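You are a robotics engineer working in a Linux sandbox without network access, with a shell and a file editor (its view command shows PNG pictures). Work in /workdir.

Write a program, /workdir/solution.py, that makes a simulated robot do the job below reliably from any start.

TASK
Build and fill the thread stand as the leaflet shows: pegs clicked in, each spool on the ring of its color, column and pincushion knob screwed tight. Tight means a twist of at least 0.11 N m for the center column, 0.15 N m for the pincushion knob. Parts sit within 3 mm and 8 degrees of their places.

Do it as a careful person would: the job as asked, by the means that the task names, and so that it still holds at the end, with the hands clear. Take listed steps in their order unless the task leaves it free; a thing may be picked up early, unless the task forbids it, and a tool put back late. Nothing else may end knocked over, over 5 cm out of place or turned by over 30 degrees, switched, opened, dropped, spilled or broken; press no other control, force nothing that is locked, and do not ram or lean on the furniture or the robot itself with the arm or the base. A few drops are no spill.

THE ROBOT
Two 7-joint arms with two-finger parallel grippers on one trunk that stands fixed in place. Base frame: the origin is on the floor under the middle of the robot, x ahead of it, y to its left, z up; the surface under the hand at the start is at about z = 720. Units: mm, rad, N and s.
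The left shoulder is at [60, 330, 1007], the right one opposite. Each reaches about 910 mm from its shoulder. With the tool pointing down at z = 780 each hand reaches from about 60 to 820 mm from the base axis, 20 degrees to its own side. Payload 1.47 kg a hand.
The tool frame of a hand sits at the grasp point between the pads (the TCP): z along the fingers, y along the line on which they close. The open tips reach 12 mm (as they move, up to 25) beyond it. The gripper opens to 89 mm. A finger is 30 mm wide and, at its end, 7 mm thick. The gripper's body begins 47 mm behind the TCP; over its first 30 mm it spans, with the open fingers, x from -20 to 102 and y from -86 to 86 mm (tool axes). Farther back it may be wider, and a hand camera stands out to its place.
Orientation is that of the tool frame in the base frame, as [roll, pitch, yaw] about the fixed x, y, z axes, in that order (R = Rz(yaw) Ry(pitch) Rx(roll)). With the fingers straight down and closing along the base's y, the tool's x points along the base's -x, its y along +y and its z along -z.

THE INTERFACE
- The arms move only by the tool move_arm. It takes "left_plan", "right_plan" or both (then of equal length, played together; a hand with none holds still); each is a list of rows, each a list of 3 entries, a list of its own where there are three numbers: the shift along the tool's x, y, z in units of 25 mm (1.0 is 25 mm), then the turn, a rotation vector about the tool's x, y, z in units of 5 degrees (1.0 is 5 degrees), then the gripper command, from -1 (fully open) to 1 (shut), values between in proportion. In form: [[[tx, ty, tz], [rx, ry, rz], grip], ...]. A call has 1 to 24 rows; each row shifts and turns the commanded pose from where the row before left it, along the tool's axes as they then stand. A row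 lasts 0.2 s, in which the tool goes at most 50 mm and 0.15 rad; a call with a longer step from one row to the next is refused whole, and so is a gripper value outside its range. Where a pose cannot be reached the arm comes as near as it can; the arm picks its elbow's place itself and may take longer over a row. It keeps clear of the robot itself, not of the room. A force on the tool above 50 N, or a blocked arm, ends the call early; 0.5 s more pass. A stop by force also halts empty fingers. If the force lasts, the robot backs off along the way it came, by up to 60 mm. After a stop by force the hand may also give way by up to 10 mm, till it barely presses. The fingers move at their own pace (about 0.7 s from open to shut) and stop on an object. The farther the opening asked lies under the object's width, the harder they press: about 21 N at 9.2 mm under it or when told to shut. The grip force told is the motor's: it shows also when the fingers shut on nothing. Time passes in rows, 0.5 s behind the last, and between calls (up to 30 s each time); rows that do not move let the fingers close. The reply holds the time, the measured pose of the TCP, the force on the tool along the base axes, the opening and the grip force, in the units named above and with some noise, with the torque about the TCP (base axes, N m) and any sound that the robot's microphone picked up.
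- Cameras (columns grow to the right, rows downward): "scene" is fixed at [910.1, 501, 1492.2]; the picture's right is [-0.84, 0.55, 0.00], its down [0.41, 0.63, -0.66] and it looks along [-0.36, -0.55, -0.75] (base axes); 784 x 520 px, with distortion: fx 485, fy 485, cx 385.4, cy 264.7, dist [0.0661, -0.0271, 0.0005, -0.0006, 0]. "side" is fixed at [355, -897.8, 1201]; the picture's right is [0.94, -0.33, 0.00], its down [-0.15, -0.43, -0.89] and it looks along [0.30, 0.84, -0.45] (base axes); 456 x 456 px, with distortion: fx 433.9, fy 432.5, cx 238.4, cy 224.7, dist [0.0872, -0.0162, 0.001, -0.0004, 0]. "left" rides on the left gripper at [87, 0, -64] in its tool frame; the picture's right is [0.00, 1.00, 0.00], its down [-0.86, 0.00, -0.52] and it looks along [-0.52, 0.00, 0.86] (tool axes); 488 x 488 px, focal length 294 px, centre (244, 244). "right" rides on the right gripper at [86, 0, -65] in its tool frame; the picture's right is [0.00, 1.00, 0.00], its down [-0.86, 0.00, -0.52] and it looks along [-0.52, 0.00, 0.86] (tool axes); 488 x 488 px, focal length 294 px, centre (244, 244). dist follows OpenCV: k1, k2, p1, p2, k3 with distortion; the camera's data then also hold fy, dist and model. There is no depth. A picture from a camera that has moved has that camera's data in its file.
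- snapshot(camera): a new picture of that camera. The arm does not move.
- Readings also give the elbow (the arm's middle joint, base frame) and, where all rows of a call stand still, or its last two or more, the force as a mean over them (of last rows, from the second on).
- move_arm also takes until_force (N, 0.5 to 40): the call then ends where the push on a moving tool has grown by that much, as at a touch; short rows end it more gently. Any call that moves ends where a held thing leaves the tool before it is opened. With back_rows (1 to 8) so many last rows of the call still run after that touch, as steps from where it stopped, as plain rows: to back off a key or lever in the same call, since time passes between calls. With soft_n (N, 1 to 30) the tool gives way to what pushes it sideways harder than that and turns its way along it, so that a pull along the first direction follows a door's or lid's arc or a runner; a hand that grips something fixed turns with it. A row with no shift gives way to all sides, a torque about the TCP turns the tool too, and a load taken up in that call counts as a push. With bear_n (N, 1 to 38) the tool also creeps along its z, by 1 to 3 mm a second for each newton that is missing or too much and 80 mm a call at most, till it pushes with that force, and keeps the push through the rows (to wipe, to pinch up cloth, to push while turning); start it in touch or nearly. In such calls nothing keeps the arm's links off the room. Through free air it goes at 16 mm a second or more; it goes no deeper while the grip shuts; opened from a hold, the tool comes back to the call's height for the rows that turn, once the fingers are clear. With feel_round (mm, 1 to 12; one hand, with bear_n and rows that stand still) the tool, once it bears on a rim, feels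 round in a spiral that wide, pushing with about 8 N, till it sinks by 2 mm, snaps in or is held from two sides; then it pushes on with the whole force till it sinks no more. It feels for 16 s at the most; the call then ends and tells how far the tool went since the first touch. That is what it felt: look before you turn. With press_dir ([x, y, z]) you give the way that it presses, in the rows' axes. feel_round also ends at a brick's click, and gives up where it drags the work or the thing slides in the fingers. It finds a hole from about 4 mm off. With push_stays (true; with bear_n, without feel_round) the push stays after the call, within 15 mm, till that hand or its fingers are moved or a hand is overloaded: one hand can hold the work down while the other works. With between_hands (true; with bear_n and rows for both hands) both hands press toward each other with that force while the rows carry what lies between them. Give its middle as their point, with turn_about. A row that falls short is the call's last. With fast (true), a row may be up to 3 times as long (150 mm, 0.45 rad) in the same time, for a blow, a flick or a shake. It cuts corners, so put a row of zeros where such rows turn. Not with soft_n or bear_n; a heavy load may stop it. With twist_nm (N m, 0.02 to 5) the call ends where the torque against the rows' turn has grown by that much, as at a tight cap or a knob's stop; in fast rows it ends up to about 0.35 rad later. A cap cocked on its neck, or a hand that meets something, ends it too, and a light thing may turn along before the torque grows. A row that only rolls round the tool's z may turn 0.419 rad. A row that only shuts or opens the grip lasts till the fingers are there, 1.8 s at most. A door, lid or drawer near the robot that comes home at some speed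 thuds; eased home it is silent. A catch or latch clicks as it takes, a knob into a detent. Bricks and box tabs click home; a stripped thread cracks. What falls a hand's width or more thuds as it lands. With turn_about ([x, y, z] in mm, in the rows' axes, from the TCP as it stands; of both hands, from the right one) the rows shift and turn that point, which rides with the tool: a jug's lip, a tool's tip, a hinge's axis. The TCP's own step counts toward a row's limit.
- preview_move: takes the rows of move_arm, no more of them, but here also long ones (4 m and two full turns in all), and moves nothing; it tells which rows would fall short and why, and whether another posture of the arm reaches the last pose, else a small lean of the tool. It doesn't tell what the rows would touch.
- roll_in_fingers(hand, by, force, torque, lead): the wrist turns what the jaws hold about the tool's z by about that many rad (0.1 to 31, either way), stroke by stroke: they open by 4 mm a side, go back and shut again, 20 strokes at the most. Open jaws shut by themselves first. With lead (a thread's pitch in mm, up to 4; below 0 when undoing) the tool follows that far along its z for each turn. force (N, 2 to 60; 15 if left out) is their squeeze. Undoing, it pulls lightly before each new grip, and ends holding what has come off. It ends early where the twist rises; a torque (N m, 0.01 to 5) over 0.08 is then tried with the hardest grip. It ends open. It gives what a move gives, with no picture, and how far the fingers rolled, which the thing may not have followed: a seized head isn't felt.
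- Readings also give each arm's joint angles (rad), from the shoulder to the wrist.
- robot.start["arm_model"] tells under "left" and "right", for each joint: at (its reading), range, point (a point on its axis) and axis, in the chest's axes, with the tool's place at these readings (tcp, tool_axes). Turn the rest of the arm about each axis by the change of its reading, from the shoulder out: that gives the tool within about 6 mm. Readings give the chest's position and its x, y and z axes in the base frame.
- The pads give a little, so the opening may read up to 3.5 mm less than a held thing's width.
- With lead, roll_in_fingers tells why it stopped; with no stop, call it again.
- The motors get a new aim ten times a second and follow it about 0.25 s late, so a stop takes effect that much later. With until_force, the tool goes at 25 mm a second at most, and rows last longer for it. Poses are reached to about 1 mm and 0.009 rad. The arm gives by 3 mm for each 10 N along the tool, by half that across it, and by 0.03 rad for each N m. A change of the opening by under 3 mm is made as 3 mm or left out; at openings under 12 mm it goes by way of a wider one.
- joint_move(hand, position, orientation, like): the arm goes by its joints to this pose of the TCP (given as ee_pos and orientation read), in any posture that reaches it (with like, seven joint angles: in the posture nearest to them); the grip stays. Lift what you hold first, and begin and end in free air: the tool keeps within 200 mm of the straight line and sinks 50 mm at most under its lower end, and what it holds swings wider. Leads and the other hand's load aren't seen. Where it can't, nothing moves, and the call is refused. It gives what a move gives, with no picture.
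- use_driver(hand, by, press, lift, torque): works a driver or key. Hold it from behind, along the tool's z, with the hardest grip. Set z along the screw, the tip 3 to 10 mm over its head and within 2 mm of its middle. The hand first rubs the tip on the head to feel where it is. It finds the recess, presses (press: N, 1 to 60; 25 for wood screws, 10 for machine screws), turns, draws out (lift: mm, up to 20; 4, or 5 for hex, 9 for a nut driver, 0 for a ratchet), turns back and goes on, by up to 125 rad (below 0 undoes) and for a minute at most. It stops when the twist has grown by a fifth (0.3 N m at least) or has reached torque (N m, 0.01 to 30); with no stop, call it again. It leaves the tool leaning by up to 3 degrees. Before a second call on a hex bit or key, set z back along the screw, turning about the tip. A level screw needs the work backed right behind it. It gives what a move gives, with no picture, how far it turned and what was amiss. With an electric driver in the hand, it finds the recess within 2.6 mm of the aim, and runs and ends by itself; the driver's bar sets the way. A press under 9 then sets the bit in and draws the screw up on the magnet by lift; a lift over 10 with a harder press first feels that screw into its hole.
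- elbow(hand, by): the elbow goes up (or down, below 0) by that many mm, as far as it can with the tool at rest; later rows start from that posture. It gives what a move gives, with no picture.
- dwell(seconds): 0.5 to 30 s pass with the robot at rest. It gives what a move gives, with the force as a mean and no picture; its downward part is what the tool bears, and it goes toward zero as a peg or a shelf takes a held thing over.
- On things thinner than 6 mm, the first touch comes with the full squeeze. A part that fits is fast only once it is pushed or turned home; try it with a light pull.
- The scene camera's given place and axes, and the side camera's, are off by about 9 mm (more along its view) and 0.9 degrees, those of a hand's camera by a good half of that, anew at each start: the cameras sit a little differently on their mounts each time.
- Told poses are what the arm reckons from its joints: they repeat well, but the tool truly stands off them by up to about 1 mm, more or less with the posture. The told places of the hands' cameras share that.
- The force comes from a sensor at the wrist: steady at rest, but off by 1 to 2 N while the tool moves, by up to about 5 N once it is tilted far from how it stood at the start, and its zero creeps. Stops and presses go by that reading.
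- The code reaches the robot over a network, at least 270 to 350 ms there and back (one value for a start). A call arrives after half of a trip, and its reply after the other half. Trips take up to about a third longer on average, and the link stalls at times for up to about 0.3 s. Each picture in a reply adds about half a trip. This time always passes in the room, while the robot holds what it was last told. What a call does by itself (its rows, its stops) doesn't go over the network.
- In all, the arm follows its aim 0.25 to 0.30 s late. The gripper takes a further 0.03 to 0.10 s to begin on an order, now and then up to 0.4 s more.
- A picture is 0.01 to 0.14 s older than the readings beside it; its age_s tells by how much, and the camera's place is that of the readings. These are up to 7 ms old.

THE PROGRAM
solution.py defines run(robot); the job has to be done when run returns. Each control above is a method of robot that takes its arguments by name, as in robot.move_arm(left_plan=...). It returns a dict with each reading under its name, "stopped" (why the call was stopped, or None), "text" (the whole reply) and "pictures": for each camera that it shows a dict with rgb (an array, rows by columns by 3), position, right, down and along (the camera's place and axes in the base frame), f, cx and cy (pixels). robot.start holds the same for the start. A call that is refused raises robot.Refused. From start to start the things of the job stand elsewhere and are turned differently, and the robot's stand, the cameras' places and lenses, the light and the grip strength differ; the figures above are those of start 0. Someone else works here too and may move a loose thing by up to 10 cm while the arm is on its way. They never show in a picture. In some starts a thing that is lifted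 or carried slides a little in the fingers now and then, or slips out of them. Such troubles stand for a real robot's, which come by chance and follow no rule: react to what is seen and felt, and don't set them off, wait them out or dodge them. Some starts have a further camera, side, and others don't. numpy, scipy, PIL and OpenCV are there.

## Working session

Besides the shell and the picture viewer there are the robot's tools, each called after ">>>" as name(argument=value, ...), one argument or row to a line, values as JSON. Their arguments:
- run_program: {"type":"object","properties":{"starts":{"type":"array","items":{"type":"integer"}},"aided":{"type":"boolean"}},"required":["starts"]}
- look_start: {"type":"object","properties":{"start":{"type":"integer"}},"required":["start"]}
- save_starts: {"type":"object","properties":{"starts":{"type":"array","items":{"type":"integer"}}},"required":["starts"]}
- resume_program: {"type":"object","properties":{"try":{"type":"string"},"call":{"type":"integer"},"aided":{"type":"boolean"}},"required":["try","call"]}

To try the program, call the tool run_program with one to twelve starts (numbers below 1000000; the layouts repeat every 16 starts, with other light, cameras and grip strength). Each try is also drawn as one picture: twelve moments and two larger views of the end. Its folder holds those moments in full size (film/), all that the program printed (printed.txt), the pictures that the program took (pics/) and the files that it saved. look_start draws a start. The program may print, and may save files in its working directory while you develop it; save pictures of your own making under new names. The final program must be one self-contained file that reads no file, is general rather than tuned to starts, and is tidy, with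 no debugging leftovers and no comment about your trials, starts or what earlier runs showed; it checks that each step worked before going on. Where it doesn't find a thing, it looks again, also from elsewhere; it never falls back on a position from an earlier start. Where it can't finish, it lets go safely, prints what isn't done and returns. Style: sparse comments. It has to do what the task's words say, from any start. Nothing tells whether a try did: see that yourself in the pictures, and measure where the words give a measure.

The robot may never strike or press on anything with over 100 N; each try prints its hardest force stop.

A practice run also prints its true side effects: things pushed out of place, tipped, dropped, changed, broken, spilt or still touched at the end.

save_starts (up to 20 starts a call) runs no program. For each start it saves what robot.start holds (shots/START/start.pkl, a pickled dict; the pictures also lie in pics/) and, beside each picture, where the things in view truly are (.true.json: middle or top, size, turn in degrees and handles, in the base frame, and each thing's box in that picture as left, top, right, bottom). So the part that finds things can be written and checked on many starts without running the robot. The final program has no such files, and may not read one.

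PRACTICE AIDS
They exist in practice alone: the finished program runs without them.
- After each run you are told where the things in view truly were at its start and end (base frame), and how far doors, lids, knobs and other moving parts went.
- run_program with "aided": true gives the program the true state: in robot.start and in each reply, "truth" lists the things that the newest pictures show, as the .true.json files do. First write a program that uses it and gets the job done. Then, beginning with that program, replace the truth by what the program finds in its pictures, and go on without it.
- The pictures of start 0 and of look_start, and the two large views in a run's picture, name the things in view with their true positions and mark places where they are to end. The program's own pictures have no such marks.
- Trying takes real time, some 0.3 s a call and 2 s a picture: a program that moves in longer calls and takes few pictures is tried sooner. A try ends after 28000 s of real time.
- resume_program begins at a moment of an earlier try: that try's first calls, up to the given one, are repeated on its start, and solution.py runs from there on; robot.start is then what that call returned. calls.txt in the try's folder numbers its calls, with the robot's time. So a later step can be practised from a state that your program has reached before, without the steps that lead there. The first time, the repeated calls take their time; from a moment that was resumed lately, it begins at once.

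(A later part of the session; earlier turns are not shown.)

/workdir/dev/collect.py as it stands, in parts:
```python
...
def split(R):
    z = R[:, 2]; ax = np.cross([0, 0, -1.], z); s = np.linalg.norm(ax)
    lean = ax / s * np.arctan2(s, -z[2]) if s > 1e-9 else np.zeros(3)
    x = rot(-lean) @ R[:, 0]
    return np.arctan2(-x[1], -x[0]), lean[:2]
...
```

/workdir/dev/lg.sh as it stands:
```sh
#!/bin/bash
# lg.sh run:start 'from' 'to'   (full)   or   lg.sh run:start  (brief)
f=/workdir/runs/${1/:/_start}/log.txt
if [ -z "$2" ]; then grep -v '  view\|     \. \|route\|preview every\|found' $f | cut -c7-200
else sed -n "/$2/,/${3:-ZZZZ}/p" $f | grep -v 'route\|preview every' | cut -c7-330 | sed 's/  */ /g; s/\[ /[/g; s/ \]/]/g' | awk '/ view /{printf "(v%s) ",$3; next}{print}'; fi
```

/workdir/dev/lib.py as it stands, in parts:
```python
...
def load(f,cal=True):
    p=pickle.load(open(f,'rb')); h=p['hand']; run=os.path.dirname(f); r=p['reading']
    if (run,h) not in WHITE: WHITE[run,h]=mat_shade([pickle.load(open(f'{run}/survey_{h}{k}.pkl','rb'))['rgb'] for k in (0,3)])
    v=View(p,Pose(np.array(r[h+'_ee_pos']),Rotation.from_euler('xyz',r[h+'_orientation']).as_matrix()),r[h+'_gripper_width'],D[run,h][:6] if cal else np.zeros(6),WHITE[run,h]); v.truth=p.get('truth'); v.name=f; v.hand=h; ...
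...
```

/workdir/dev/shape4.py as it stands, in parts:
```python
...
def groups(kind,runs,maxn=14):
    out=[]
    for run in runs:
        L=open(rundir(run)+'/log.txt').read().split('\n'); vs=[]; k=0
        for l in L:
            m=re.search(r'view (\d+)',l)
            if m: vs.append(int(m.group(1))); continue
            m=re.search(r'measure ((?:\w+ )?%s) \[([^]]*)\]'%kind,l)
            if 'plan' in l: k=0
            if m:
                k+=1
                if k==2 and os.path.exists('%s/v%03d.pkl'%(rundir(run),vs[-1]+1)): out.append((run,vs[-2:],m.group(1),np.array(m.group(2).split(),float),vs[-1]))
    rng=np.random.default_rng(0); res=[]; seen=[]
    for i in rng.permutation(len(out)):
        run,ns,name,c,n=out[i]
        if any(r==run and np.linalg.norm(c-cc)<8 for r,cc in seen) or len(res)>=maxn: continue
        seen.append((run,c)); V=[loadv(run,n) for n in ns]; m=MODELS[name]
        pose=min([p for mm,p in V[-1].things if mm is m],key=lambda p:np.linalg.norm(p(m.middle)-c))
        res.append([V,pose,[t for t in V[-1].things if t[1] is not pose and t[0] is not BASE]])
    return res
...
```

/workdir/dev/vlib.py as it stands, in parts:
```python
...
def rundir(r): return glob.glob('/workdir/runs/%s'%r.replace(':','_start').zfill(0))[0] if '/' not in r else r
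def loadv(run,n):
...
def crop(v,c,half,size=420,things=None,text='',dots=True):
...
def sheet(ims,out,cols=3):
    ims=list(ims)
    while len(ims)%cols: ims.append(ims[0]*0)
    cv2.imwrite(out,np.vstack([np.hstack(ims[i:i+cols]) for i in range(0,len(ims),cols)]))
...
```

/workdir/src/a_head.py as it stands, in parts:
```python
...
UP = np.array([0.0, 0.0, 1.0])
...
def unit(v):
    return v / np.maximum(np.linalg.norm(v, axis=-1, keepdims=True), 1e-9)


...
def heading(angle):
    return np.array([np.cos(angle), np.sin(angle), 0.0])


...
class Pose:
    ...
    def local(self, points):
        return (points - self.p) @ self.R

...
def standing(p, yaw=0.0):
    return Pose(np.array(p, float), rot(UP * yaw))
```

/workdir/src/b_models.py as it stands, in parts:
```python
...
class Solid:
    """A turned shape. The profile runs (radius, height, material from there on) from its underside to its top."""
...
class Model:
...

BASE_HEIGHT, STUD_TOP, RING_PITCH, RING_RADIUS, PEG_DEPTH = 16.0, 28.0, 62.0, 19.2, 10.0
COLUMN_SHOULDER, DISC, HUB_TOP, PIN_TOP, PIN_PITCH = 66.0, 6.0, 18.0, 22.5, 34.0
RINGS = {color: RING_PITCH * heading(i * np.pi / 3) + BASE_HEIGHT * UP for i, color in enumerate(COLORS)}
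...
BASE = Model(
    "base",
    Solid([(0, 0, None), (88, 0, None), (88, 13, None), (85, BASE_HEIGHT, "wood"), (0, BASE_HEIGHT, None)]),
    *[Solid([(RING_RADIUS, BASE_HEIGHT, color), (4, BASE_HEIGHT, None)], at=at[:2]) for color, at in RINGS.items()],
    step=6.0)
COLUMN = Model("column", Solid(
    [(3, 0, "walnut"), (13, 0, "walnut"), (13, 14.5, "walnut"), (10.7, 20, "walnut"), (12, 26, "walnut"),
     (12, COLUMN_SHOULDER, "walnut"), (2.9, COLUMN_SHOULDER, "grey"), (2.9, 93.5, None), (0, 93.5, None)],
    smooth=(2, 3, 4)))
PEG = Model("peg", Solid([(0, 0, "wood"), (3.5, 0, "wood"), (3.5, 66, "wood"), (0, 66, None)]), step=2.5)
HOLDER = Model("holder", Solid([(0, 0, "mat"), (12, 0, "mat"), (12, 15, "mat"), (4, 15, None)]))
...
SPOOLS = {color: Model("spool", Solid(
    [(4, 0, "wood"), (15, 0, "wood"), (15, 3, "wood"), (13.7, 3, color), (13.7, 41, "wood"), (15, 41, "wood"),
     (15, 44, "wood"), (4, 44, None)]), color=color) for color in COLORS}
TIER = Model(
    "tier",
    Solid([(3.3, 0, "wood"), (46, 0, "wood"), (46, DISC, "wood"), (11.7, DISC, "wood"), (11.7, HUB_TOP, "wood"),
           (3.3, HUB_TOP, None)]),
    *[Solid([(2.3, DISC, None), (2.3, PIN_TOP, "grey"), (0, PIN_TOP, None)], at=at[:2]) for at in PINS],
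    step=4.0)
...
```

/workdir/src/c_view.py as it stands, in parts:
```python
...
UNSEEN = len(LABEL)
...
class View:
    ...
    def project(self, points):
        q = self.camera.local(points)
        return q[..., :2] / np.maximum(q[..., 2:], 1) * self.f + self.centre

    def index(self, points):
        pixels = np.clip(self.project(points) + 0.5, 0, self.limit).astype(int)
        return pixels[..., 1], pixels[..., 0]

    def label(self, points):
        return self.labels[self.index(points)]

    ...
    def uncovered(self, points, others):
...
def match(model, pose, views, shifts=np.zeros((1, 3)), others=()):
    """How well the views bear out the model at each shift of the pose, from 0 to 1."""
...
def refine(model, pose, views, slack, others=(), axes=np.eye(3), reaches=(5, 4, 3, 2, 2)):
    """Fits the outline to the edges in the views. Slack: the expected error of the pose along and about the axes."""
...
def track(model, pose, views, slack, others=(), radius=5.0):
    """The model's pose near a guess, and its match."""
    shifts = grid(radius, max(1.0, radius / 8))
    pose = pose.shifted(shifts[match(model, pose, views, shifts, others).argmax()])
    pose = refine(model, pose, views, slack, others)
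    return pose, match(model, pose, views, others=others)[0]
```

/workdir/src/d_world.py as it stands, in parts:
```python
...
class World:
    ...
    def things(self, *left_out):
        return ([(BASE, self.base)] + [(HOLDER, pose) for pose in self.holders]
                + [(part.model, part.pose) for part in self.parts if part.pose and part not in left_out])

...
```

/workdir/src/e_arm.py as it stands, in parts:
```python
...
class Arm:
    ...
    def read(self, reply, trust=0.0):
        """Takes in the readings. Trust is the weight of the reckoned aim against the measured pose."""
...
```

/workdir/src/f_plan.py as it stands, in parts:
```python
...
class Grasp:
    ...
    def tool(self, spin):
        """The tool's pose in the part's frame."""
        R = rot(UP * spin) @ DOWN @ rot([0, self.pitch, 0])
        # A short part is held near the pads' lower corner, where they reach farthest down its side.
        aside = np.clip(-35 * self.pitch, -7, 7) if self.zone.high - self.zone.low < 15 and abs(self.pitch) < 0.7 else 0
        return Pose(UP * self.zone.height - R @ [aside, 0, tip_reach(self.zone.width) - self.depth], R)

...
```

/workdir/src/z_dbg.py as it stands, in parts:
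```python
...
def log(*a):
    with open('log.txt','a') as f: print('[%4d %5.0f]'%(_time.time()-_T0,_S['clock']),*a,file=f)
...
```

```bash
cd /workdir; cat dev/t4.py; cat dev/vlib.py; cat dev/lib.py | head -60; ls dev shots
```

```text
import sys; sys.path.insert(0,'dev')
from t2 import *
for f in sorted(glob.glob('/workdir/src/[e-g]_*.py')): exec(compile(open(f).read(),f,'exec'))
def log(*a): print('   ',*a)
log_reply=lambda *a:None
Arm.could=lambda *a:True
class R: start=pickle.load(open('shots/0/start.pkl','rb'))
for s in sys.argv[1:]:
    run=f'runs/005_start{s}'; j=Job(R)
    fn=f'tmp/w{s}.pkl'; w,V,B=survey(run); j.world=w
    w.holders=[p for p,_ in w.search(RACKED_PEG,V,w.things(),6)]
    w.parts=[Part(PEG,p) for p in w.holders]+[Part(m) for m in [*SPOOLS.values(),KNOB,COLUMN,TIER]+[BOBBIN]*4]
    _l=log; log=lambda *a:None
    if os.path.exists(fn):
        for p,q in zip(w.parts,pickle.load(open(fn,'rb'))): p.pose=Pose(*q)
    j.find_missing(V); pickle.dump([(p.pose.p,p.pose.R) for p in w.parts],open(fn,'wb')); j.lay_out(); print('START',s,[(p.p-w.base.p).round().tolist() for p in w.holders])
    for seat in j.seats:
        out=''
        for k in range(4):
            t=time.time(); part=j.part_for(seat)
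            try: plan,final=j.choose(part,seat)
            except Trouble as e: out+=str(e); break
            a=plan.arm; out+=' | %s p%d w%d d%.0f o%d tilt%d/%d %.0fs'%(a.name[0],round(np.degrees(plan.grasp.pitch)),plan.grasp.zone.width,plan.grasp.depth,plan.opening,np.degrees(between(plan.pick.axis,-UP)),np.degrees(between(plan.place.axis,-UP)),time.time()-t)
            if not final: out+=' from %s to %s'%(part.centre.round(),plan.goal.p.round())
            part.pose=plan.goal
            if final: break
        part.pose=j.seat_pose(seat); part.seat=seat; seat.part=part
        if 'from' in out or 'no way' in out or ' p0 ' not in out: print(' ',seat.name,out)
import sys, pickle, glob, os, time
import numpy as np
for f in sorted(glob.glob('/workdir/src/[a-d]_*.py')): exec(compile(open(f).read(),f,'exec'))
np.set_printoptions(suppress=True,linewidth=200)
MODELS={'peg':PEG,'column':COLUMN,'tier':TIER,'bobbin':BOBBIN,'knob':KNOB,**{c+' spool':m for c,m in SPOOLS.items()}}
def rundir(r): return glob.glob('/workdir/runs/%s'%r.replace(':','_start').zfill(0))[0] if '/' not in r else r
def loadv(run,n):
    d=pickle.load(open('%s/v%03d.pkl'%(rundir(run),int(n)),'rb')); d['rgb']=cv2.imdecode(d['jpg'],1)
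    v=View(d,Pose(*d['tool']),d['width'],d['mount'],d['white']); v.d=d; v.things=[]; v.held=None; v.n=n
    w=d.get('world')
    if w:
        v.things=[(BASE,Pose(*w['base']))]
        for name,p,seat,held in w['parts']:
            if held: v.held=(MODELS[name],v.tool@Pose(*w['hold']))
            elif p: v.things.append((MODELS[name],Pose(*p)))
    return v
def crop(v,c,half,size=420,things=None,text='',dots=True):
    u=v.project(c); s=half*294/np.linalg.norm(v.camera.p-c); k=size/2/s
    im=cv2.warpAffine(v.rgb[...,::-1].copy(),np.array([[k,0,size/2-u[0]*k],[0,k,size/2-u[1]*k]]),(size,size),flags=cv2.INTER_CUBIC)
    im=(255*(im/255.)**0.75).astype(np.uint8)
    for m,pose in (things if things is not None else v.things+([v.held] if v.held else [])) if dots else []:
        if v.camera.local(pose.p)[2]<20: continue
        for p in (v.project(v.outline(m,pose)[0])-u)*k+size/2: cv2.circle(im,tuple(np.round(p).astype(int).tolist()),1,(0,255,0) if m.color!='green' else (255,0,255),-1)
    cv2.putText(im,text,(3,12),0,.45,(0,255,255),1)
    return im
def sheet(ims,out,cols=3):
    ims=list(ims)
    while len(ims)%cols: ims.append(ims[0]*0)
    cv2.imwrite(out,np.vstack([np.hstack(ims[i:i+cols]) for i in range(0,len(ims),cols)]))
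if __name__=='__main__':
    # vlib.py run:start n[:half[:plain]] ...   half=0 whole picture
    run=sys.argv[1]; ims=[]
    for a in sys.argv[2:]:
        if '_' in a or a.count(':') and len(a.split(':')[0])==3 and a[0]=='0': run=a; continue
        a=a.split(':'); v=loadv(run,a[0]); half=float(a[1]) if len(a)>1 else 0
        if half: c=v.held[1](v.held[0].middle*0.5) if v.held else v.tool([0,0,50])
        else: c=v.camera([0,0,100]); half=83
        ims.append(crop(v,c,half,text=run+' '+a[0],dots=len(a)<3))
    sheet(ims,'/workdir/tmp/v.png',min(3,len(ims)))
import sys, pickle, glob, os, time
import numpy as np
for f in sorted(glob.glob('/workdir/src/[a-d]_*.py')): exec(compile(open(f).read(),f,'exec'))
np.set_printoptions(suppress=True,linewidth=200)
D=pickle.load(open('/workdir/tmp/cals2.pkl','rb')); WHITE={}
def load(f,cal=True):
    p=pickle.load(open(f,'rb')); h=p['hand']; run=os.path.dirname(f); r=p['reading']
    if (run,h) not in WHITE: WHITE[run,h]=mat_shade([pickle.load(open(f'{run}/survey_{h}{k}.pkl','rb'))['rgb'] for k in (0,3)])
    v=View(p,Pose(np.array(r[h+'_ee_pos']),Rotation.from_euler('xyz',r[h+'_orientation']).as_matrix()),r[h+'_gripper_width'],D[run,h][:6] if cal else np.zeros(6),WHITE[run,h]); v.truth=p.get('truth'); v.name=f; v.hand=h; return v
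PAL=np.array([(70,90,20),(140,190,230),(20,50,110),(200,200,200),(0,0,0),(200,150,255),(0,255,255),(0,128,255),(0,0,255),(160,0,128),(255,80,0),(0,255,0),(90,0,60)],np.uint8)
def draw(m,pose,v,size=290,text='',others=()):
    c=pose(m.middle); u=v.project(c); s=max(m.size*1.15,20)*294/np.linalg.norm(v.camera.p-c); k=size/2/s
    im=cv2.warpAffine(v.rgb[...,::-1].copy(),np.array([[k,0,size/2-u[0]*k],[0,k,size/2-u[1]*k]]),(size,size),flags=cv2.INTER_CUBIC)
    for p in (v.project(v.outline(m,pose,others)[0])-u)*k+size/2: cv2.circle(im,tuple(np.round(p).astype(int)),1,(0,255,0) if m.color!='green' else (255,0,255),-1)
    cv2.putText(im,text,(3,12),0,.4,(0,255,255),1)
    return im
def sheet(ims,out,cols=6):
    ims=list(ims)
    while len(ims)%cols: ims.append(ims[0]*0)
    cv2.imwrite(out,np.vstack([np.hstack(ims[i:i+cols]) for i in range(0,len(ims),cols)]))
dev:
base0.py
build.py
cal0.py
cal1.py
col1.py
collect.py
crops.py
fing.py
lg.sh
lib.py
meas0.py
meas1.py
psheet.py
shape.py
shape2.py
shape3.py
shape4.py
sheet.py
t1.py
t2.py
t3.py
t4.py
t5.py
tri.py
v0.py
vlib.py

shots:
0
1
10
11
12
13
14
15
2
3
4
5
6
7
8
9
```

```bash
cd /workdir; cp -r src tmp/src_run007; python3 - <<'E'
import re
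s=open('src/b_models.py').read()
s=s.replace("RING_RADIUS, PEG_DEPTH = 16.0, 28.0, 62.0, 19.2, 10.0","RING_RADIUS, PEG_DEPTH = 16.0, 28.0, 62.0, 19.2, 12.0")
s=s.replace("PIN_TOP, PIN_PITCH = 66.0, 6.0, 18.0, 22.5, 34.0","PIN_TOP, PIN_PITCH = 66.0, 5.8, 18.0, 22.0, 34.0")
a=s.index('COLUMN = Model'); b=s.index('PEG = Model("peg"')
s=s[:a]+'''COLUMN = Model("column", Solid(
    [(3, 0, "walnut"), (12.8, 0, "walnut"), (12.8, 14.3, "walnut"), (10.8, 19.8, "walnut"), (12, 25.5, "walnut"),
     (12, 65, "walnut"), (11, COLUMN_SHOULDER, "walnut"), (3, COLUMN_SHOULDER, "grey"), (3, 92.5, "grey"),
     (2, 94, None), (0, 94, None)], smooth=(2, 3, 4, 5, 8)))
'''+s[b:]
s=s.replace('''[(4, 0, "wood"), (15, 0, "wood"), (15, 3, "wood"), (13.7, 3, color), (13.7, 41, "wood"), (15, 41, "wood"),
     (15, 44, "wood"), (4, 44, None)]''','''[(4.1, 0, "wood"), (15, 0, "wood"), (15, 2.8, "wood"), (13.9, 2.8, color), (13.9, 41.2, "wood"),
     (15, 41.2, "wood"), (15, 44, "wood"), (4.1, 44, None)]''')
s=s.replace('''[(3.3, 0, "wood"), (46, 0, "wood"), (46, DISC, "wood"), (11.7, DISC, "wood"), (11.7, HUB_TOP, "wood"),
           (3.3, HUB_TOP, None)]''','''[(3.5, 0, "wood"), (45.8, 0, "wood"), (45.8, DISC, "wood"), (11.9, DISC, "wood"), (11.9, HUB_TOP, "wood"),
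           (3.5, HUB_TOP, None)]''').replace('[(2.3, DISC, None), (2.3, PIN_TOP, "grey")','[(2.5, DISC, None), (2.5, PIN_TOP, "grey")')
open('src/b_models.py','w').write(s)
E
cat > dev/t6.py <<'E'
# in-hand and base fits on saved placing views
import sys,re; sys.path.insert(0,'dev')
from vlib import *
for run in sys.argv[1:]:
    L=open(rundir(run)+'/log.txt').read().split('=====')[1:]
    for blk in L:
        name=blk.split('\n')[0].strip()
        ns=re.findall(r'view (\d+) \w+\n[^\n]*in hand',blk)[-2:]
        if len(ns)<2: continue
        V=[loadv(run,n) for n in ns]; out=''
        for v in V:
            m,p=v.held
            q=refine(m,p,[v],[1,1,0.1,0.02,0.02,0.02],axes=v.tool.R)
            out+=' hand %s %.2f'%((v.tool.local(q.p)-v.tool.local(p.p))[:2].round(1),match(m,q,[v])[0])
        b0=V[1].things[0][1]; b0=standing([*b0.p[:2],726],b0.yaw)
        tgt=V[1].held[1].p
        for vs,z in ((V[:1],0.01),(V[1:],0.01),(V,0.01),(V,3)):
            o=V[1].things[1:]+[V[1].held]
            b,sc=track(BASE,b0,vs,[4,4,z,1e-4,1e-4,0.1],o,4.0)
            d=(b(b0.local(tgt))-tgt)@V[1].tool.R
            out+=' | %s %.2f'%(d[:2+(z>1)].round(1),sc)
        print(name[-12:].ljust(12),V[0].d['hand'][0],out.replace('[ ','[').replace('  ',' '))
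E
python3 dev/t6.py 007:14 007:9
```

```text
enter column r  hand [-1.2 0.7] 0.50 hand [-1.5 1. ] 0.46 | [0. 0.] 0.63 | [0.2 0.2] 0.59 | [0.1 0.1] 0.63 | [0. 0.1 1. ] 0.68
eg at yellow r  hand [-0.6 1. ] 0.53 hand [-0.5 1.6] 0.40 | [-0.2 -0.1] 0.60 | [1.3 -0.1] 0.58 | [-0.2 0. ] 0.58 | [0.2 -0.1 1. ] 0.59
eg at orange r  hand [0.1 1.1] 0.48 hand [-0.5 0.8] 0.52 | [-0.1 -0. ] 0.69 | [-0.3 0.1] 0.52 | [-0.2 0. ] 0.63 | [-0.2 -0.  0.3] 0.61
peg at red   l  hand [-0.8 -0.3] 0.55 hand [-0.5 -0.1] 0.06 | [2.7 0.5] 0.64 | [3.3 0.5] 0.60 | [2.6 0.5] 0.64 | [-0.5 -0.1 2.8] 0.64
eg at purple r  hand [-1. -1.3] 0.57 hand [-0.6 -0.6] 0.46 | [1.8 -0.9] 0.62 | [2.2 -0.7] 0.53 | [1.8 -0.8] 0.60 | [2. -0.9 0.6] 0.61
peg at blue  r  hand [0.7 0.2] 0.50 hand [0.9 0.7] 0.54 | [1.7 0.8] 0.64 | [1.9 1.1] 0.53 | [1.8 1. ] 0.59 | [1.8 0.9 0.7] 0.59
peg at green r  hand [0.1 1.1] 0.50 hand [0.8 1.1] 0.58 | [1.8 0.7] 0.56 | [2.5 0.7] 0.51 | [1.9 0.7] 0.56 | [2.1 0.7 1. ] 0.60
yellow spool l  hand [-2.1 0.2] 0.74 hand [-1.9 0.3] 0.72 | [0.9 0. ] 0.58 | [1.5 0.6] 0.53 | [1. 0.3] 0.59 | [0.7 0.3 0.7] 0.61
orange spool r  hand [-0.2 0.9] 0.78 hand [-0.6 0.9] 0.73 | [1. 1.6] 0.52 | [1.5 1.7] 0.60 | [1.1 1.6] 0.56 | [1.1 1.6 0.6] 0.55
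red spool    r  hand [0.3 -0.9] 0.65 hand [0.4 -1.2] 0.45 | [-1.9 -0.4] 0.59 | [-1. -0.3] 0.60 | [-1.8 -0.4] 0.60 | [-1.6 -0.4 0.8] 0.64
purple spool r  hand [-0.5 -0.8] 0.62 hand [0.4 -1.1] 0.51 | [-1.8 -0.6] 0.53 | [-0.5 -0.9] 0.50 | [-1.7 -0.7] 0.51 | [-3.8 0.5 3.6] 0.54
blue spool   r  hand [0.2 0.5] 0.59 hand [-0.4 0.4] 0.56 | [2. -0.6] 0.55 | [2.7 -0.8] 0.55 | [2.1 -0.8] 0.59 | [2.4 -0.8 0.9] 0.60
green spool  r  hand [0.1 0.9] 0.76 hand [-1.1 0.5] 0.68 | [1.9 1.4] 0.57 | [3.1 1.2] 0.54 | [2.1 1.2] 0.58 | [2.4 1.1 1.1] 0.58
enter column r  hand [-0.8 -0.4] 0.44 hand [-1.7 0.3] 0.34 | [0.1 -0. ] 0.68 | [-0.1 -0.1] 0.64 | [-0. -0.1] 0.68 | [-0.1 0.  0.9] 0.68
eg at yellow l  hand [-0.9 0. ] 0.59 hand [1.8 0. ] 0.48 | [-0.2 0.1] 0.55 | [0.8 -0. ] 0.56 | [-0.2 0. ] 0.57 | [0. 0.1 1. ] 0.60
eg at orange l  hand [-0.9 -0.8] 0.40 hand [-1. 0.] 0.38 | [-0.1 0. ] 0.61 | [0.7 0.2] 0.60 | [-0.2 0.1] 0.60 | [0.1 0.1 0.9] 0.61
peg at red   l  hand [-0.5 -0.5] 0.05 hand [-1. -0.1] 0.33 | [-0.1 -0. ] 0.64 | [1.6 -0.3] 0.60 | [-0.1 -0. ] 0.61 | [0.1 -0.1 0.6] 0.63
eg at purple r  hand [-1.5 -1.3] 0.58 hand [-1.1 -1.3] 0.41 | [-0.1 0.1] 0.65 | [-3.7 -0.4] 0.46 | [-0.2 0.2] 0.58 | [0. 0.1 0.6] 0.63
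peg at blue  r  hand [-0.8 -0. ] 0.46 hand [-0.7 0.1] 0.46 | [0.1 0.1] 0.67 | [0.7 -0.1] 0.54 | [-0.2 -0.1] 0.65 | [0.1 -0.1 0.3] 0.61
peg at green r  hand [-0.1 0.8] 0.52 hand [0.4 0.3] 0.47 | [0. 0.1] 0.59 | [-3.3 -0.1] 0.47 | [-0.1 -0.1] 0.60 | [0. -0.  0.4] 0.59
yellow spool l  hand [-0.8 0.4] 0.73 hand [-0.5 0.3] 0.70 | [-1.4 -1.3] 0.49 | [-0.6 -1.5] 0.56 | [-1.4 -1.4] 0.51 | [-1.2 -1.5 1. ] 0.54
orange spool r  hand [-1.3 0.1] 0.68 hand [-1. -0.2] 0.60 | [0.9 0.2] 0.67 | [1.8 -0.2] 0.59 | [1.1 -0. ] 0.65 | [1.1 -0.1 0.3] 0.66
red spool    r  hand [-2.  0.1] 0.65 hand [-1.5 -1. ] 0.42 | [0.6 0.5] 0.52 | [1.6 0.5] 0.61 | [0.6 0.5] 0.57 | [0.9 0.5 0.7] 0.60
purple spool l  hand [0.6 0.5] 0.53 hand [0. 0.8] 0.54 | [-0.2 2.4] 0.54 | [0.7 2.5] 0.60 | [-0.1 2.5] 0.60 | [0.1 2.3 0.9] 0.60
blue spool   r  hand [-1.9 -0.1] 0.59 hand [-0.4 -0.5] 0.65 | [0. 0.1] 0.51 | [-2.8 1.6] 0.61 | [-0.2 0.3] 0.55 | [-2.4 1.1 2.7] 0.55
green spool  r  hand [-1.  0.8] 0.73 hand [-1.4 0.4] 0.70 | [-0.  0.5] 0.51 | [1.4 -0.1] 0.47 | [0.3 -0. ] 0.52 | [0.4 -0.  0.7] 0.53
bobbin tier  l  hand [-0.3 0.5] 0.70 hand [-0.1 0.7] 0.61 | [-0.5 3.8] 0.06 | [0.1 1.5] 0.69 | [0.1 1.7] 0.69 | [0.1 1.6 0.6] 0.68
```

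```bash
cd /workdir; cat > dev/t7.py <<'E'
import sys,re; sys.path.insert(0,'dev')
from vlib import *
run=sys.argv[1]; ims=[]
L=open(rundir(run)+'/log.txt').read().split('=====')[1:]
for k in sys.argv[2:]:
    blk=L[int(k)]
    ns=re.findall(r'view (\d+) \w+\n[^\n]*in hand',blk)[-2:]
    V=[loadv(run,n) for n in ns]
    b0=V[1].things[0][1]; b0=standing([*b0.p[:2],726],b0.yaw)
    o=V[1].things[1:]
    b,sc=track(BASE,b0,V[:1],[4,4,0.01,1e-4,1e-4,0.1],o+[V[0].held],4.0)
    for v in V: ims.append(crop(v,v.camera([0,0,100]),83,size=760,things=[(BASE,b),v.held]))
sheet(ims,'tmp/v.png',2)
E
python3 dev/t7.py 007:9 4
```

```text
(no output)
```

View /workdir/tmp/v.png

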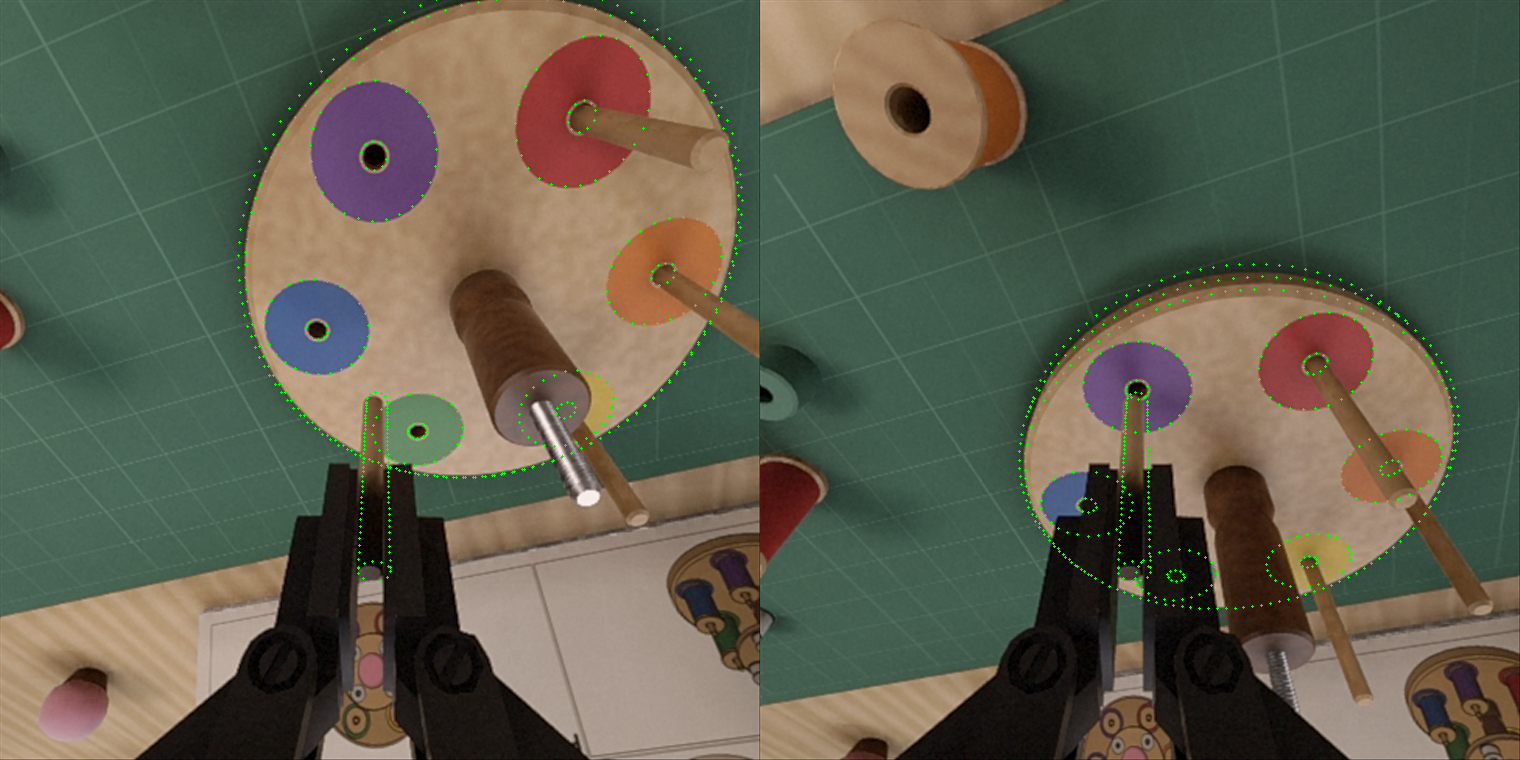

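```bash
cd /workdir; cat > dev/t8.py <<'E'
import sys,re; sys.path.insert(0,'dev')
from vlib import *
RO=Model("base",*BASE.solids[1:],step=4.0)
V=[]
for run in ['007:9','007:14','007:6']:
    L=open(rundir(run)+'/log.txt').read().split('=====')[1:]
    for blk in L[:7]:
        for n in re.findall(r'view (\d+) \w+\n[^\n]*in hand',blk)[-2:]: V.append(loadv(run,n))
res={}
ang=np.linspace(0,2*np.pi,120,endpoint=False); sp=np.array([heading(a) for a in ang]); tg=np.cross(UP,sp)
Z=[]
for v in V:
    b0=v.things[0][1]; b0=standing([*b0.p[:2],726],b0.yaw); o=v.things[1:]+[v.held]
    b,sc=track(RO,b0,[v],[4,4,3,1e-4,1e-4,0.1],o,5.0); Z.append(b.p[2])
    # radial profile of edge strength at several heights
    for h in (0,2,12,13,14,15,16):
      for side in (0,1):
        rs=np.arange(79,90,0.25); P=b(rs[:,None,None]*sp+UP*h)
        facing=(unit(v.camera.p-b(85*sp+UP*h))*(sp@b.R.T)).sum(1)
        ok=((facing>0.12) if side else (facing<-0.3))&(v.label(P[20])!=UNSEEN)&v.uncovered(P[20],o)
        if ok.sum()<4: continue
        px=v.project(P[:,ok]).astype(np.float32); pr=cv2.remap(v.smooth,px[...,0],px[...,1],cv2.INTER_LINEAR)
        g=np.linalg.norm(pr[2:]-pr[:-2],axis=-1).mean(1)
        res.setdefault((h,side),[]).append(g)
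print(np.round(Z,1))
for k,g in sorted(res.items()):
    g=np.array(g); m=g.mean(0); pk=[i for i in range(1,len(m)-1) if m[i]>m[i-1] and m[i]>=m[i+1]]
    print(k,len(g),[(rs[1:-1][i],round(m[i],2)) for i in pk],'sd of argmax',rs[1:-1][g.argmax(1)].std().round(2))
for nm,rs,sel in (('ring',np.arange(17,21,0.1),None),('hole',np.arange(2,6,0.1),None)):
    G=[]
    for v in V[:6]+V[14:20]:
        b0=v.things[0][1]; b0=standing([*b0.p[:2],726],b0.yaw); o=v.things[1:]+[v.held]
        b,sc=track(RO,b0,[v],[4,4,3,1e-4,1e-4,0.1],o,5.0)
        for c in ('purple','blue','green'):
            P=b(RINGS[c]+rs[:,None,None]*sp)
            if (v.label(P[0])==UNSEEN).any(): continue
            px=v.project(P).astype(np.float32); pr=cv2.remap(v.smooth,px[...,0],px[...,1],cv2.INTER_LINEAR)
            G.append(np.linalg.norm(pr[2:]-pr[:-2],axis=-1).mean(1))
    print(nm,rs[1:-1][np.mean(G,0).argmax()],np.mean(G,0).round(2))
E
python3 dev/t8.py
```

```text
Traceback (most recent call last):
  File "/workdir/dev/t8.py", line 14, in <module>
    b,sc=track(RO,b0,[v],[4,4,3,1e-4,1e-4,0.1],o,5.0); Z.append(b.p[2])
         ~~~~~^^^^^^^^^^^^^^^^^^^^^^^^^^^^^^^^^^^^^^^
  File "/workdir/src/c_view.py", line 217, in track
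    pose = pose.shifted(shifts[match(model, pose, views, shifts, others).argmax()])
                               ~~~~~^^^^^^^^^^^^^^^^^^^^^^^^^^^^^^^^^^^^
  File "/workdir/src/c_view.py", line 171, in match
    points, normals = view.outline(model, pose, others)
                      ~~~~~~~~~~~~^^^^^^^^^^^^^^^^^^^^^
  File "/workdir/src/c_view.py", line 130, in outline
    seen = self.uncovered(points, others)
  File "/workdir/src/c_view.py", line 123, in uncovered
    if np.linalg.norm(offset - max(offset @ sight, 0) * sight) < model.size + spread:
                                   ~~~~~~~^~~~~~~
ValueError: matmul: Input operand 1 has a mismatch in its core dimension 0, with gufunc signature (n?,k),(k,m?)->(n?,m?) (size 300 is different from 3)
```

```bash
cd /workdir; sed -i 's/RO=Model("base",\*BASE.solids\[1:\],step=4.0)/RO=Model("base",Solid([(0,0,None),(0,16,None)]),*BASE.solids[1:],step=4.0)/' dev/t8.py; python3 dev/t8.py 2>&1 | sed 's/np.float[0-9]*//g'
```

```text
[726.  726.2 725.9 726.2 726.1 726.2 726.2 726.3 726.2 726.2 726.3 726.2 726.3 726.3 725.8 726.  725.9 726.  726.2 726.3 726.8 726.6 726.2 726.3 726.  726.2 726.  726.1]
(0, 0) 28 [((80.5), (0.12)), ((81.5), (0.12)), ((82.25), (0.13)), ((84.25), (0.13)), ((86.5), (0.18)), ((87.25), (0.17)), ((88.5), (0.19))] sd of argmax 2.81
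(0, 1) 12 [((81.25), (1.06)), ((85.5), (1.62)), ((88.0), (0.19)), ((88.75), (0.19)), ((89.25), (0.19))] sd of argmax 0.12
(2, 0) 28 [((81.0), (0.13)), ((82.25), (0.14)), ((83.5), (0.13)), ((86.0), (0.19)), ((88.0), (0.2))] sd of argmax 1.44
(2, 1) 12 [((82.0), (1.17)), ((86.0), (1.76)), ((88.75), (0.19))] sd of argmax 1.04
(12, 0) 28 [((80.25), (0.18)), ((82.75), (0.24)), ((83.25), (0.25)), ((84.5), (0.32)), ((86.5), (2.16))] sd of argmax 0.15
(12, 1) 12 [((81.5), (0.45)), ((83.5), (0.08)), ((85.75), (2.24)), ((89.0), (0.97))] sd of argmax 0.11
(13, 0) 28 [((79.5), (0.18)), ((82.5), (0.26)), ((86.0), (2.33)), ((89.25), (0.17))] sd of argmax 0.14
(13, 1) 12 [((79.75), (0.35)), ((81.75), (0.47)), ((86.0), (2.31))] sd of argmax 0.07
(14, 0) 28 [((82.0), (0.28)), ((85.25), (2.31)), ((88.5), (0.15))] sd of argmax 0.11
(14, 1) 12 [((80.25), (0.36)), ((82.25), (0.51)), ((84.0), (0.08)), ((86.25), (2.3))] sd of argmax 0.09
(15, 0) 28 [((81.5), (0.29)), ((84.75), (2.01)), ((88.0), (0.14)), ((88.75), (0.13))] sd of argmax 0.21
(15, 1) 12 [((79.5), (0.29)), ((80.5), (0.36)), ((82.5), (0.53)), ((84.5), (0.09)), ((86.5), (2.16))] sd of argmax 0.11
(16, 0) 28 [((81.0), (0.31)), ((84.0), (1.59)), ((87.25), (0.14)), ((88.0), (0.12)), ((88.75), (0.12))] sd of argmax 0.42
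(16, 1) 12 [((81.0), (0.36)), ((83.0), (0.53)), ((87.0), (2.02))] sd of argmax 0.16
ring 19.300000000000033 [0.04 0.05 0.05 0.06 0.06 0.07 0.08 0.09 0.11 0.12 0.14 0.16 0.19 0.23 0.27 0.32 0.38 0.46 0.54 0.62 0.68 0.74 0.76 0.75 0.7  0.63 0.54 0.45 0.37 0.3  0.24 0.2  0.16 0.14 0.13 0.12 0.11 0.1 ]
hole 3.6000000000000014 [0.21 0.22 0.24 0.26 0.3  0.36 0.43 0.53 0.64 0.77 0.88 0.99 1.09 1.18 1.25 1.26 1.23 1.13 0.98 0.79 0.6  0.45 0.37 0.37 0.4  0.45 0.47 0.47 0.44 0.41 0.36 0.31 0.27 0.23 0.2  0.17 0.15 0.13]
```

```bash
cd /workdir; python3 - <<'E'
s=open('src/b_models.py').read()
s=s.replace('(88, 0, None), (88, 13, None), (85, BASE_HEIGHT, "wood")','(85.7, 0, None), (85.9, 13, None), (83, BASE_HEIGHT, "wood")').replace("62.0, 19.2,","62.0, 19.3,").replace("(4, BASE_HEIGHT, None)], at","(3.6, BASE_HEIGHT, None)], at")
open('src/b_models.py','w').write(s)
E
python3 dev/t6.py 007:14 007:9 | sed 's/hand.*\] 0... |/|/;' | cut -c1-130 | awk 'NR%2'; python3 dev/t6.py 007:9 | cut -c1-15,60-150 | tail -8
```

```text
enter column r  | [-0.1 0.1 0.1] 0.75
eg at orange r  | [-0.3 0.1 -0.1] 0.70
eg at purple r  | [1.5 -0.8 -0.1] 0.76
peg at green r  | [1.6 0.6 0.1] 0.66
orange spool r  | [0.5 2. -0.4] 0.59
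purple spool r  | [-2. -0.5 -0.1] 0.59
green spool  r  | [1.7 0.9 0.1] 0.65
eg at yellow l  | [-0.4 0.1 0.1] 0.68
peg at red   l  | [-0.5 -0.1 -0. ] 0.75
peg at blue  r  | [-0.5 -0.1 -0.4] 0.66
yellow spool l  | [-1.7 -1.3 -0. ] 0.56
red spool    r  | [0.2 0.4 -0.4] 0.64
blue spool   r  | [-0.5 0.6 -0.8] 0.62
bobbin tier  l  | [-0.5 1.6 -0.1] 0.67
peg at green r [-0.5 -0.2] 0.66 | [-0.5 -0.3] 0.61 | [-0.5 -0.2] 0.67 | [-0.4 -0.1 -0.4] 0.65
yellow spool l  [-1.6 -1.3] 0.51 | [-1.6 -1.4] 0.60 | [-1.6 -1.3] 0.55 | [-1.7 -1.3 -0. ] 0.56
orange spool r  [0.2 -0.2] 0.68 | [0.1 -0.4] 0.67 | [0.2 -0.3] 0.72 | [0.2 -0.2 -0.5] 0.71
red spool    r | [0.2 0.3] 0.53 | [0.2 0.3] 0.73 | [0.2 0.3] 0.63 | [0.2 0.4 -0.4] 0.64
purple spool l 0.7 2.4] 0.57 | [-0.6 2.4] 0.72 | [-0.7 2.4] 0.68 | [-0.7 2.5 -0.1] 0.70
blue spool   r  | [-0.6 0.5] 0.57 | [-0.7 0.6] 0.60 | [-0.6 0.5] 0.60 | [-0.5 0.6 -0.8] 0.62
green spool  r  [-0.4 -0.4] 0.53 | [-0.3 -0.6] 0.56 | [-0.3 -0.5] 0.57 | [-0.2 -0.5 -0.4] 0.56
bobbin tier  l  [-0.8 1.6] 0.00 | [-0.5 1.5] 0.67 | [-0.6 1.6] 0.67 | [-0.5 1.6 -0.1] 0.67
```

```bash
cd /workdir; cat > dev/t7.py <<'E'
import sys,re; sys.path.insert(0,'dev')
from vlib import *
ims=[]
for a in sys.argv[1:]:
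    run,k=a.rsplit(':',1)
    blk=open(rundir(run)+'/log.txt').read().split('=====')[1:][int(k)]
    ns=re.findall(r'view (\d+) \w+\n[^\n]*in hand',blk)[-2:]
    v=loadv(run,ns[0]); m,p=v.held
    q=refine(m,p,[v],[0.01,1,0.01,0.02,0.001,0.02],axes=v.tool.R)
    ims.append(crop(v,p(m.middle*0.7),32,size=480,things=[(m,q)],text=a))
sheet(ims,'tmp/v.png',3)
E
python3 dev/t7.py 007:14:7 007:14:9 007:9:9 007:14:0 007:9:4 007:9:13
```

```text
(no output)
```

View /workdir/tmp/v.png

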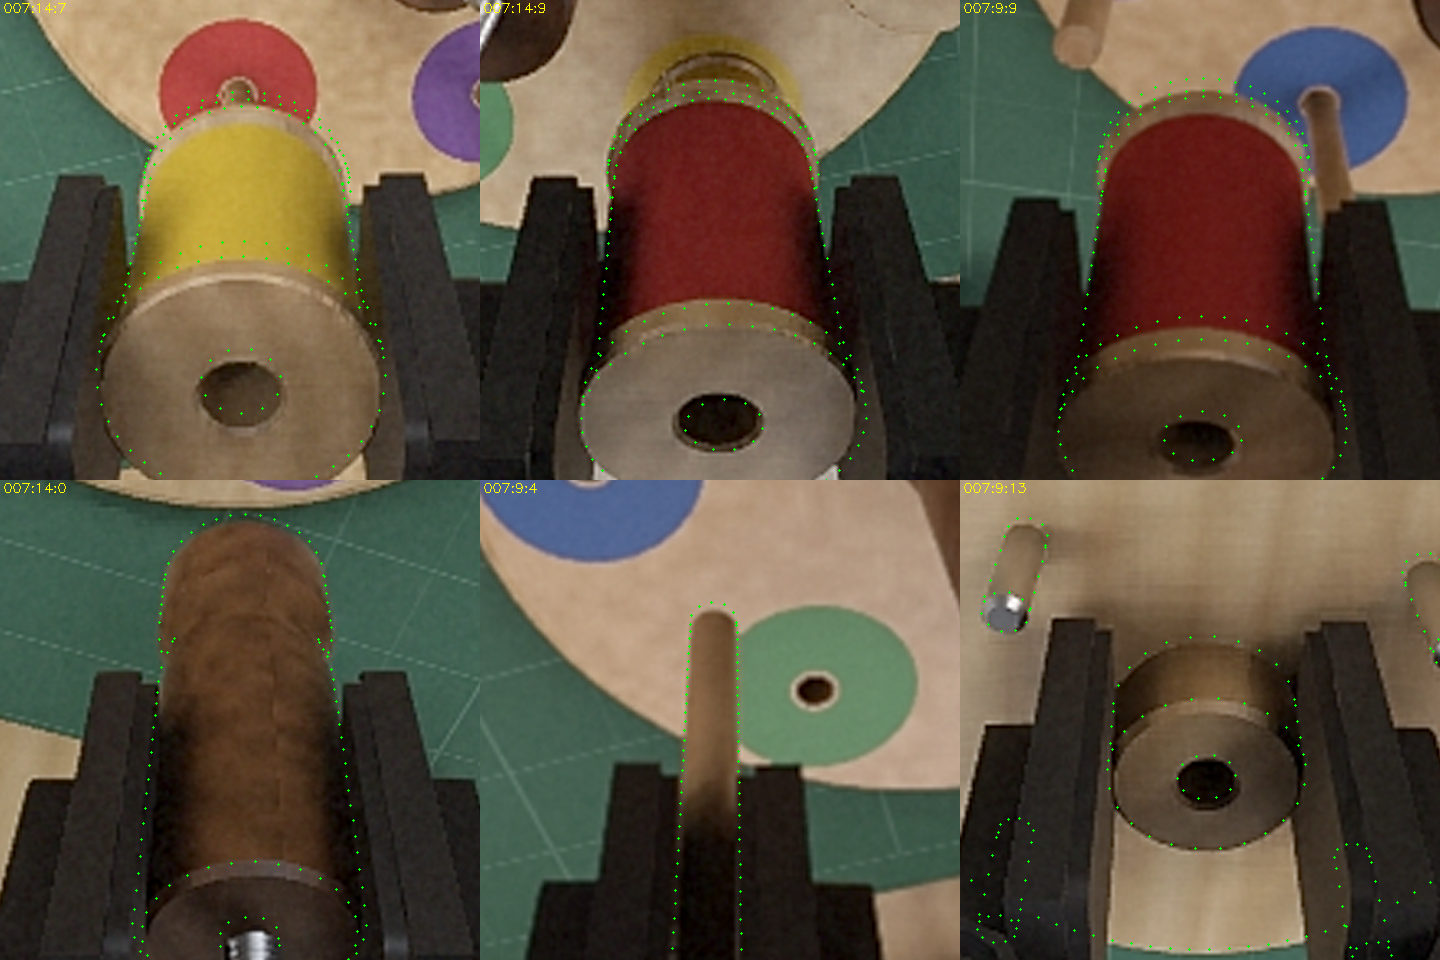

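```bash
cd /workdir; for r in 14 9; do dev/lg.sh 007:$r | grep 'measure.*spool\|measure tier' | cut -c1-110; done; ls runs/007_start14 | grep -v '^v'; cat runs/007_start14/printed.txt | head -20; python3 - <<'E'
import json
for s in (14,9):
    t=json.load(open(f'/workdir/shots/{s}/pics/000_scene.true.json'))
    t=t['things'] if isinstance(t,dict) else t
    for x in t:
        if 'spool' in x['name'] and 'peg' not in x['name'] or 'tier' in x['name']: print(s,{k:v for k,v in x.items() if k!='box'})
E
```

```text
  607] measure yellow spool [533.5  276.63 748.13] moved [ 0.15 -0.05 -0.37] tilt 0.2 0.88 0.88
  609] measure yellow spool [533.5  276.62 747.83] moved [-0.   -0.01 -0.31] tilt 0.1 0.9 0.86
  648] measure orange spool [ 480.1  -176.67  746.83] moved [-1.85 -0.73  0.59] tilt 3.0 0.82 0.82
  652] measure orange spool [ 480.63 -175.21  747.  ] moved [0.53 1.46 0.18] tilt 1.9 0.76 0.76
  655] measure orange spool [ 479.29 -175.87  746.94] moved [-1.34 -0.66 -0.07] tilt 4.1 0.8 0.8
  657] measure orange spool [ 480.85 -176.03  746.88] moved [ 1.56 -0.16 -0.06] tilt 0.3 0.82 0.78
  660] measure orange spool [ 479.97 -175.46  747.1 ] moved [-0.88  0.57  0.22] tilt 2.4 0.79 0.79
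  663] measure orange spool [ 480.89 -175.96  747.02] moved [ 0.93 -0.5  -0.08] tilt 0.5 0.83 0.8
  696] measure red spool [ 497.83 -296.09  747.37] moved [ 0.16 -0.58 -0.21] tilt 0.1 0.86 0.86
  698] measure red spool [ 497.9  -296.1   747.38] moved [ 0.08 -0.01  0.  ] tilt 0.1 0.82 0.78
  743] measure purple spool [499.5  142.15 747.42] moved [ 0.76 -0.63 -0.48] tilt 0.1 0.86 0.86
  745] measure purple spool [499.55 142.12 747.69] moved [ 0.05 -0.03  0.27] tilt 0.1 0.82 0.77
  795] measure blue spool [ 647.88 -391.8   747.09] moved [ 0.26 -0.11 -1.62] tilt 0.1 0.86 0.86
  797] measure blue spool [ 647.77 -391.86  747.47] moved [-0.11 -0.06  0.37] tilt 0.2 0.83 0.8
  849] measure green spool [524.62  49.35 747.3 ] moved [ 0.5  -0.28 -0.47] tilt 0.1 0.85 0.85
  851] measure green spool [524.54  49.3  747.46] moved [-0.08 -0.06  0.16] tilt 0.2 0.84 0.8
  900] measure tier [714.53 124.6  737.39] moved [-0.24  0.01 -0.27] tilt 0.0 0.83 0.83
  902] measure tier [714.46 124.64 737.43] moved [-0.07  0.04  0.04] tilt 0.1 0.84 0.82
  588] measure yellow spool [764.55 267.68 746.45] moved [ 0.12 -0.04 -0.62] tilt 0.9 0.77 0.77
  591] measure yellow spool [764.87 268.24 747.02] moved [0.32 0.55 0.58] tilt 0.7 0.84 0.82
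  627] measure orange spool [493.81 -54.96 747.61] moved [1.2  0.56 0.98] tilt 1.9 0.86 0.86
  629] measure orange spool [493.09 -54.93 747.89] moved [-0.72  0.03  0.27] tilt 0.5 0.81 0.76
  669] measure red spool [ 597.7  -202.36  747.97] moved [0.17 0.33 0.3 ] tilt 0.0 0.87 0.87
  671] measure red spool [ 597.63 -202.37  747.79] moved [-0.07 -0.   -0.17] tilt 0.1 0.85 0.82
  714] measure purple spool [596.78 185.78 746.98] moved [ 0.39  0.4  -1.41] tilt 0.0 0.86 0.86
  717] measure purple spool [596.7  185.8  747.18] moved [-0.08  0.01  0.2 ] tilt 0.2 0.84 0.8
  757] measure blue spool [ 601.55 -352.27  747.68] moved [ 0.41  0.66 -0.73] tilt 0.0 0.87 0.87
  759] measure blue spool [ 601.53 -352.29  747.69] moved [-0.02 -0.02  0.01] tilt 0.0 0.85 0.81
  809] measure green spool [ 524.73 -371.13  747.61] moved [ 0.52  0.56 -0.53] tilt 0.0 0.86 0.86
  811] measure green spool [ 524.72 -371.09  747.88] moved [-0.01  0.04  0.26] tilt 0.1 0.81 0.76
  848] measure tier [730.91 177.45 736.48] moved [ 0.14 -0.19 -0.74] tilt 0.4 0.81 0.81
  850] measure tier [730.85 177.82 737.06] moved [-0.06  0.37  0.59] tilt 0.4 0.79 0.78
  859] measure tier [731.19 177.81 736.47] moved [ 0.34 -0.01 -0.6 ] tilt 0.5 0.81 0.81
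  862] measure tier [730.95 177.8  736.57] moved [-0.24 -0.01  0.1 ] tilt 0.4 0.81 0.78
calls.txt
film
film.png
log.txt
pics
printed.txt
solution.py
et there ({self.reply['stopped'] or 'out of reach'})")
<run_path>.Trouble: the left arm didn't get there (out of reach)

14 {'name': 'red wooden spool', 'centre': [497.0, -295.0, 748.0], 'size': [30.0, 30.0, 44.0], 'yaw': 137.0, 'tilt': 0, 'foot_top_z': [726.0, 770.0]}
14 {'name': 'orange wooden spool', 'centre': [480.0, -175.0, 748.0], 'size': [30.0, 30.0, 44.0], 'yaw': 22.0, 'tilt': 0, 'foot_top_z': [726.0, 770.0]}
14 {'name': 'yellow wooden spool', 'centre': [534.0, 277.0, 748.0], 'size': [30.0, 30.0, 44.0], 'yaw': 8.0, 'tilt': 0, 'foot_top_z': [726.0, 770.0]}
14 {'name': 'green wooden spool', 'centre': [524.0, 50.0, 748.0], 'size': [30.0, 30.0, 44.0], 'yaw': -159.0, 'tilt': 0, 'foot_top_z': [726.0, 770.0]}
14 {'name': 'blue wooden spool', 'centre': [647.0, -391.0, 748.0], 'size': [30.0, 30.0, 44.0], 'yaw': -67.0, 'tilt': 0, 'foot_top_z': [726.0, 770.0]}
14 {'name': 'purple wooden spool', 'centre': [499.0, 143.0, 748.0], 'size': [30.0, 30.0, 44.0], 'yaw': -38.0, 'tilt': 0, 'foot_top_z': [726.0, 770.0]}
14 {'name': 'bobbin tier', 'centre': [715.0, 125.0, 737.0], 'size': [92.0, 92.0, 23.0], 'yaw': -90.0, 'tilt': 0, 'foot_top_z': [726.0, 749.0]}
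9 {'name': 'red wooden spool', 'centre': [597.0, -201.0, 748.0], 'size': [30.0, 30.0, 44.0], 'yaw': 162.0, 'tilt': 0, 'foot_top_z': [726.0, 770.0]}
9 {'name': 'orange wooden spool', 'centre': [492.0, -54.0, 748.0], 'size': [30.0, 30.0, 44.0], 'yaw': -91.0, 'tilt': 0, 'foot_top_z': [726.0, 770.0]}
9 {'name': 'yellow wooden spool', 'centre': [765.0, 268.0, 748.0], 'size': [30.0, 30.0, 44.0], 'yaw': -85.0, 'tilt': 0, 'foot_top_z': [726.0, 770.0]}
9 {'name': 'green wooden spool', 'centre': [524.0, -370.0, 748.0], 'size': [30.0, 30.0, 44.0], 'yaw': 139.0, 'tilt': 0, 'foot_top_z': [726.0, 770.0]}
9 {'name': 'blue wooden spool', 'centre': [601.0, -351.0, 748.0], 'size': [30.0, 30.0, 44.0], 'yaw': 2.0, 'tilt': 0, 'foot_top_z': [726.0, 770.0]}
9 {'name': 'purple wooden spool', 'centre': [597.0, 186.0, 748.0], 'size': [30.0, 30.0, 44.0], 'yaw': -84.0, 'tilt': 0, 'foot_top_z': [726.0, 770.0]}
9 {'name': 'bobbin tier', 'centre': [731.0, 178.0, 737.0], 'size': [92.0, 92.0, 23.0], 'yaw': 101.0, 'tilt': 0, 'foot_top_z': [726.0, 749.0]}
```

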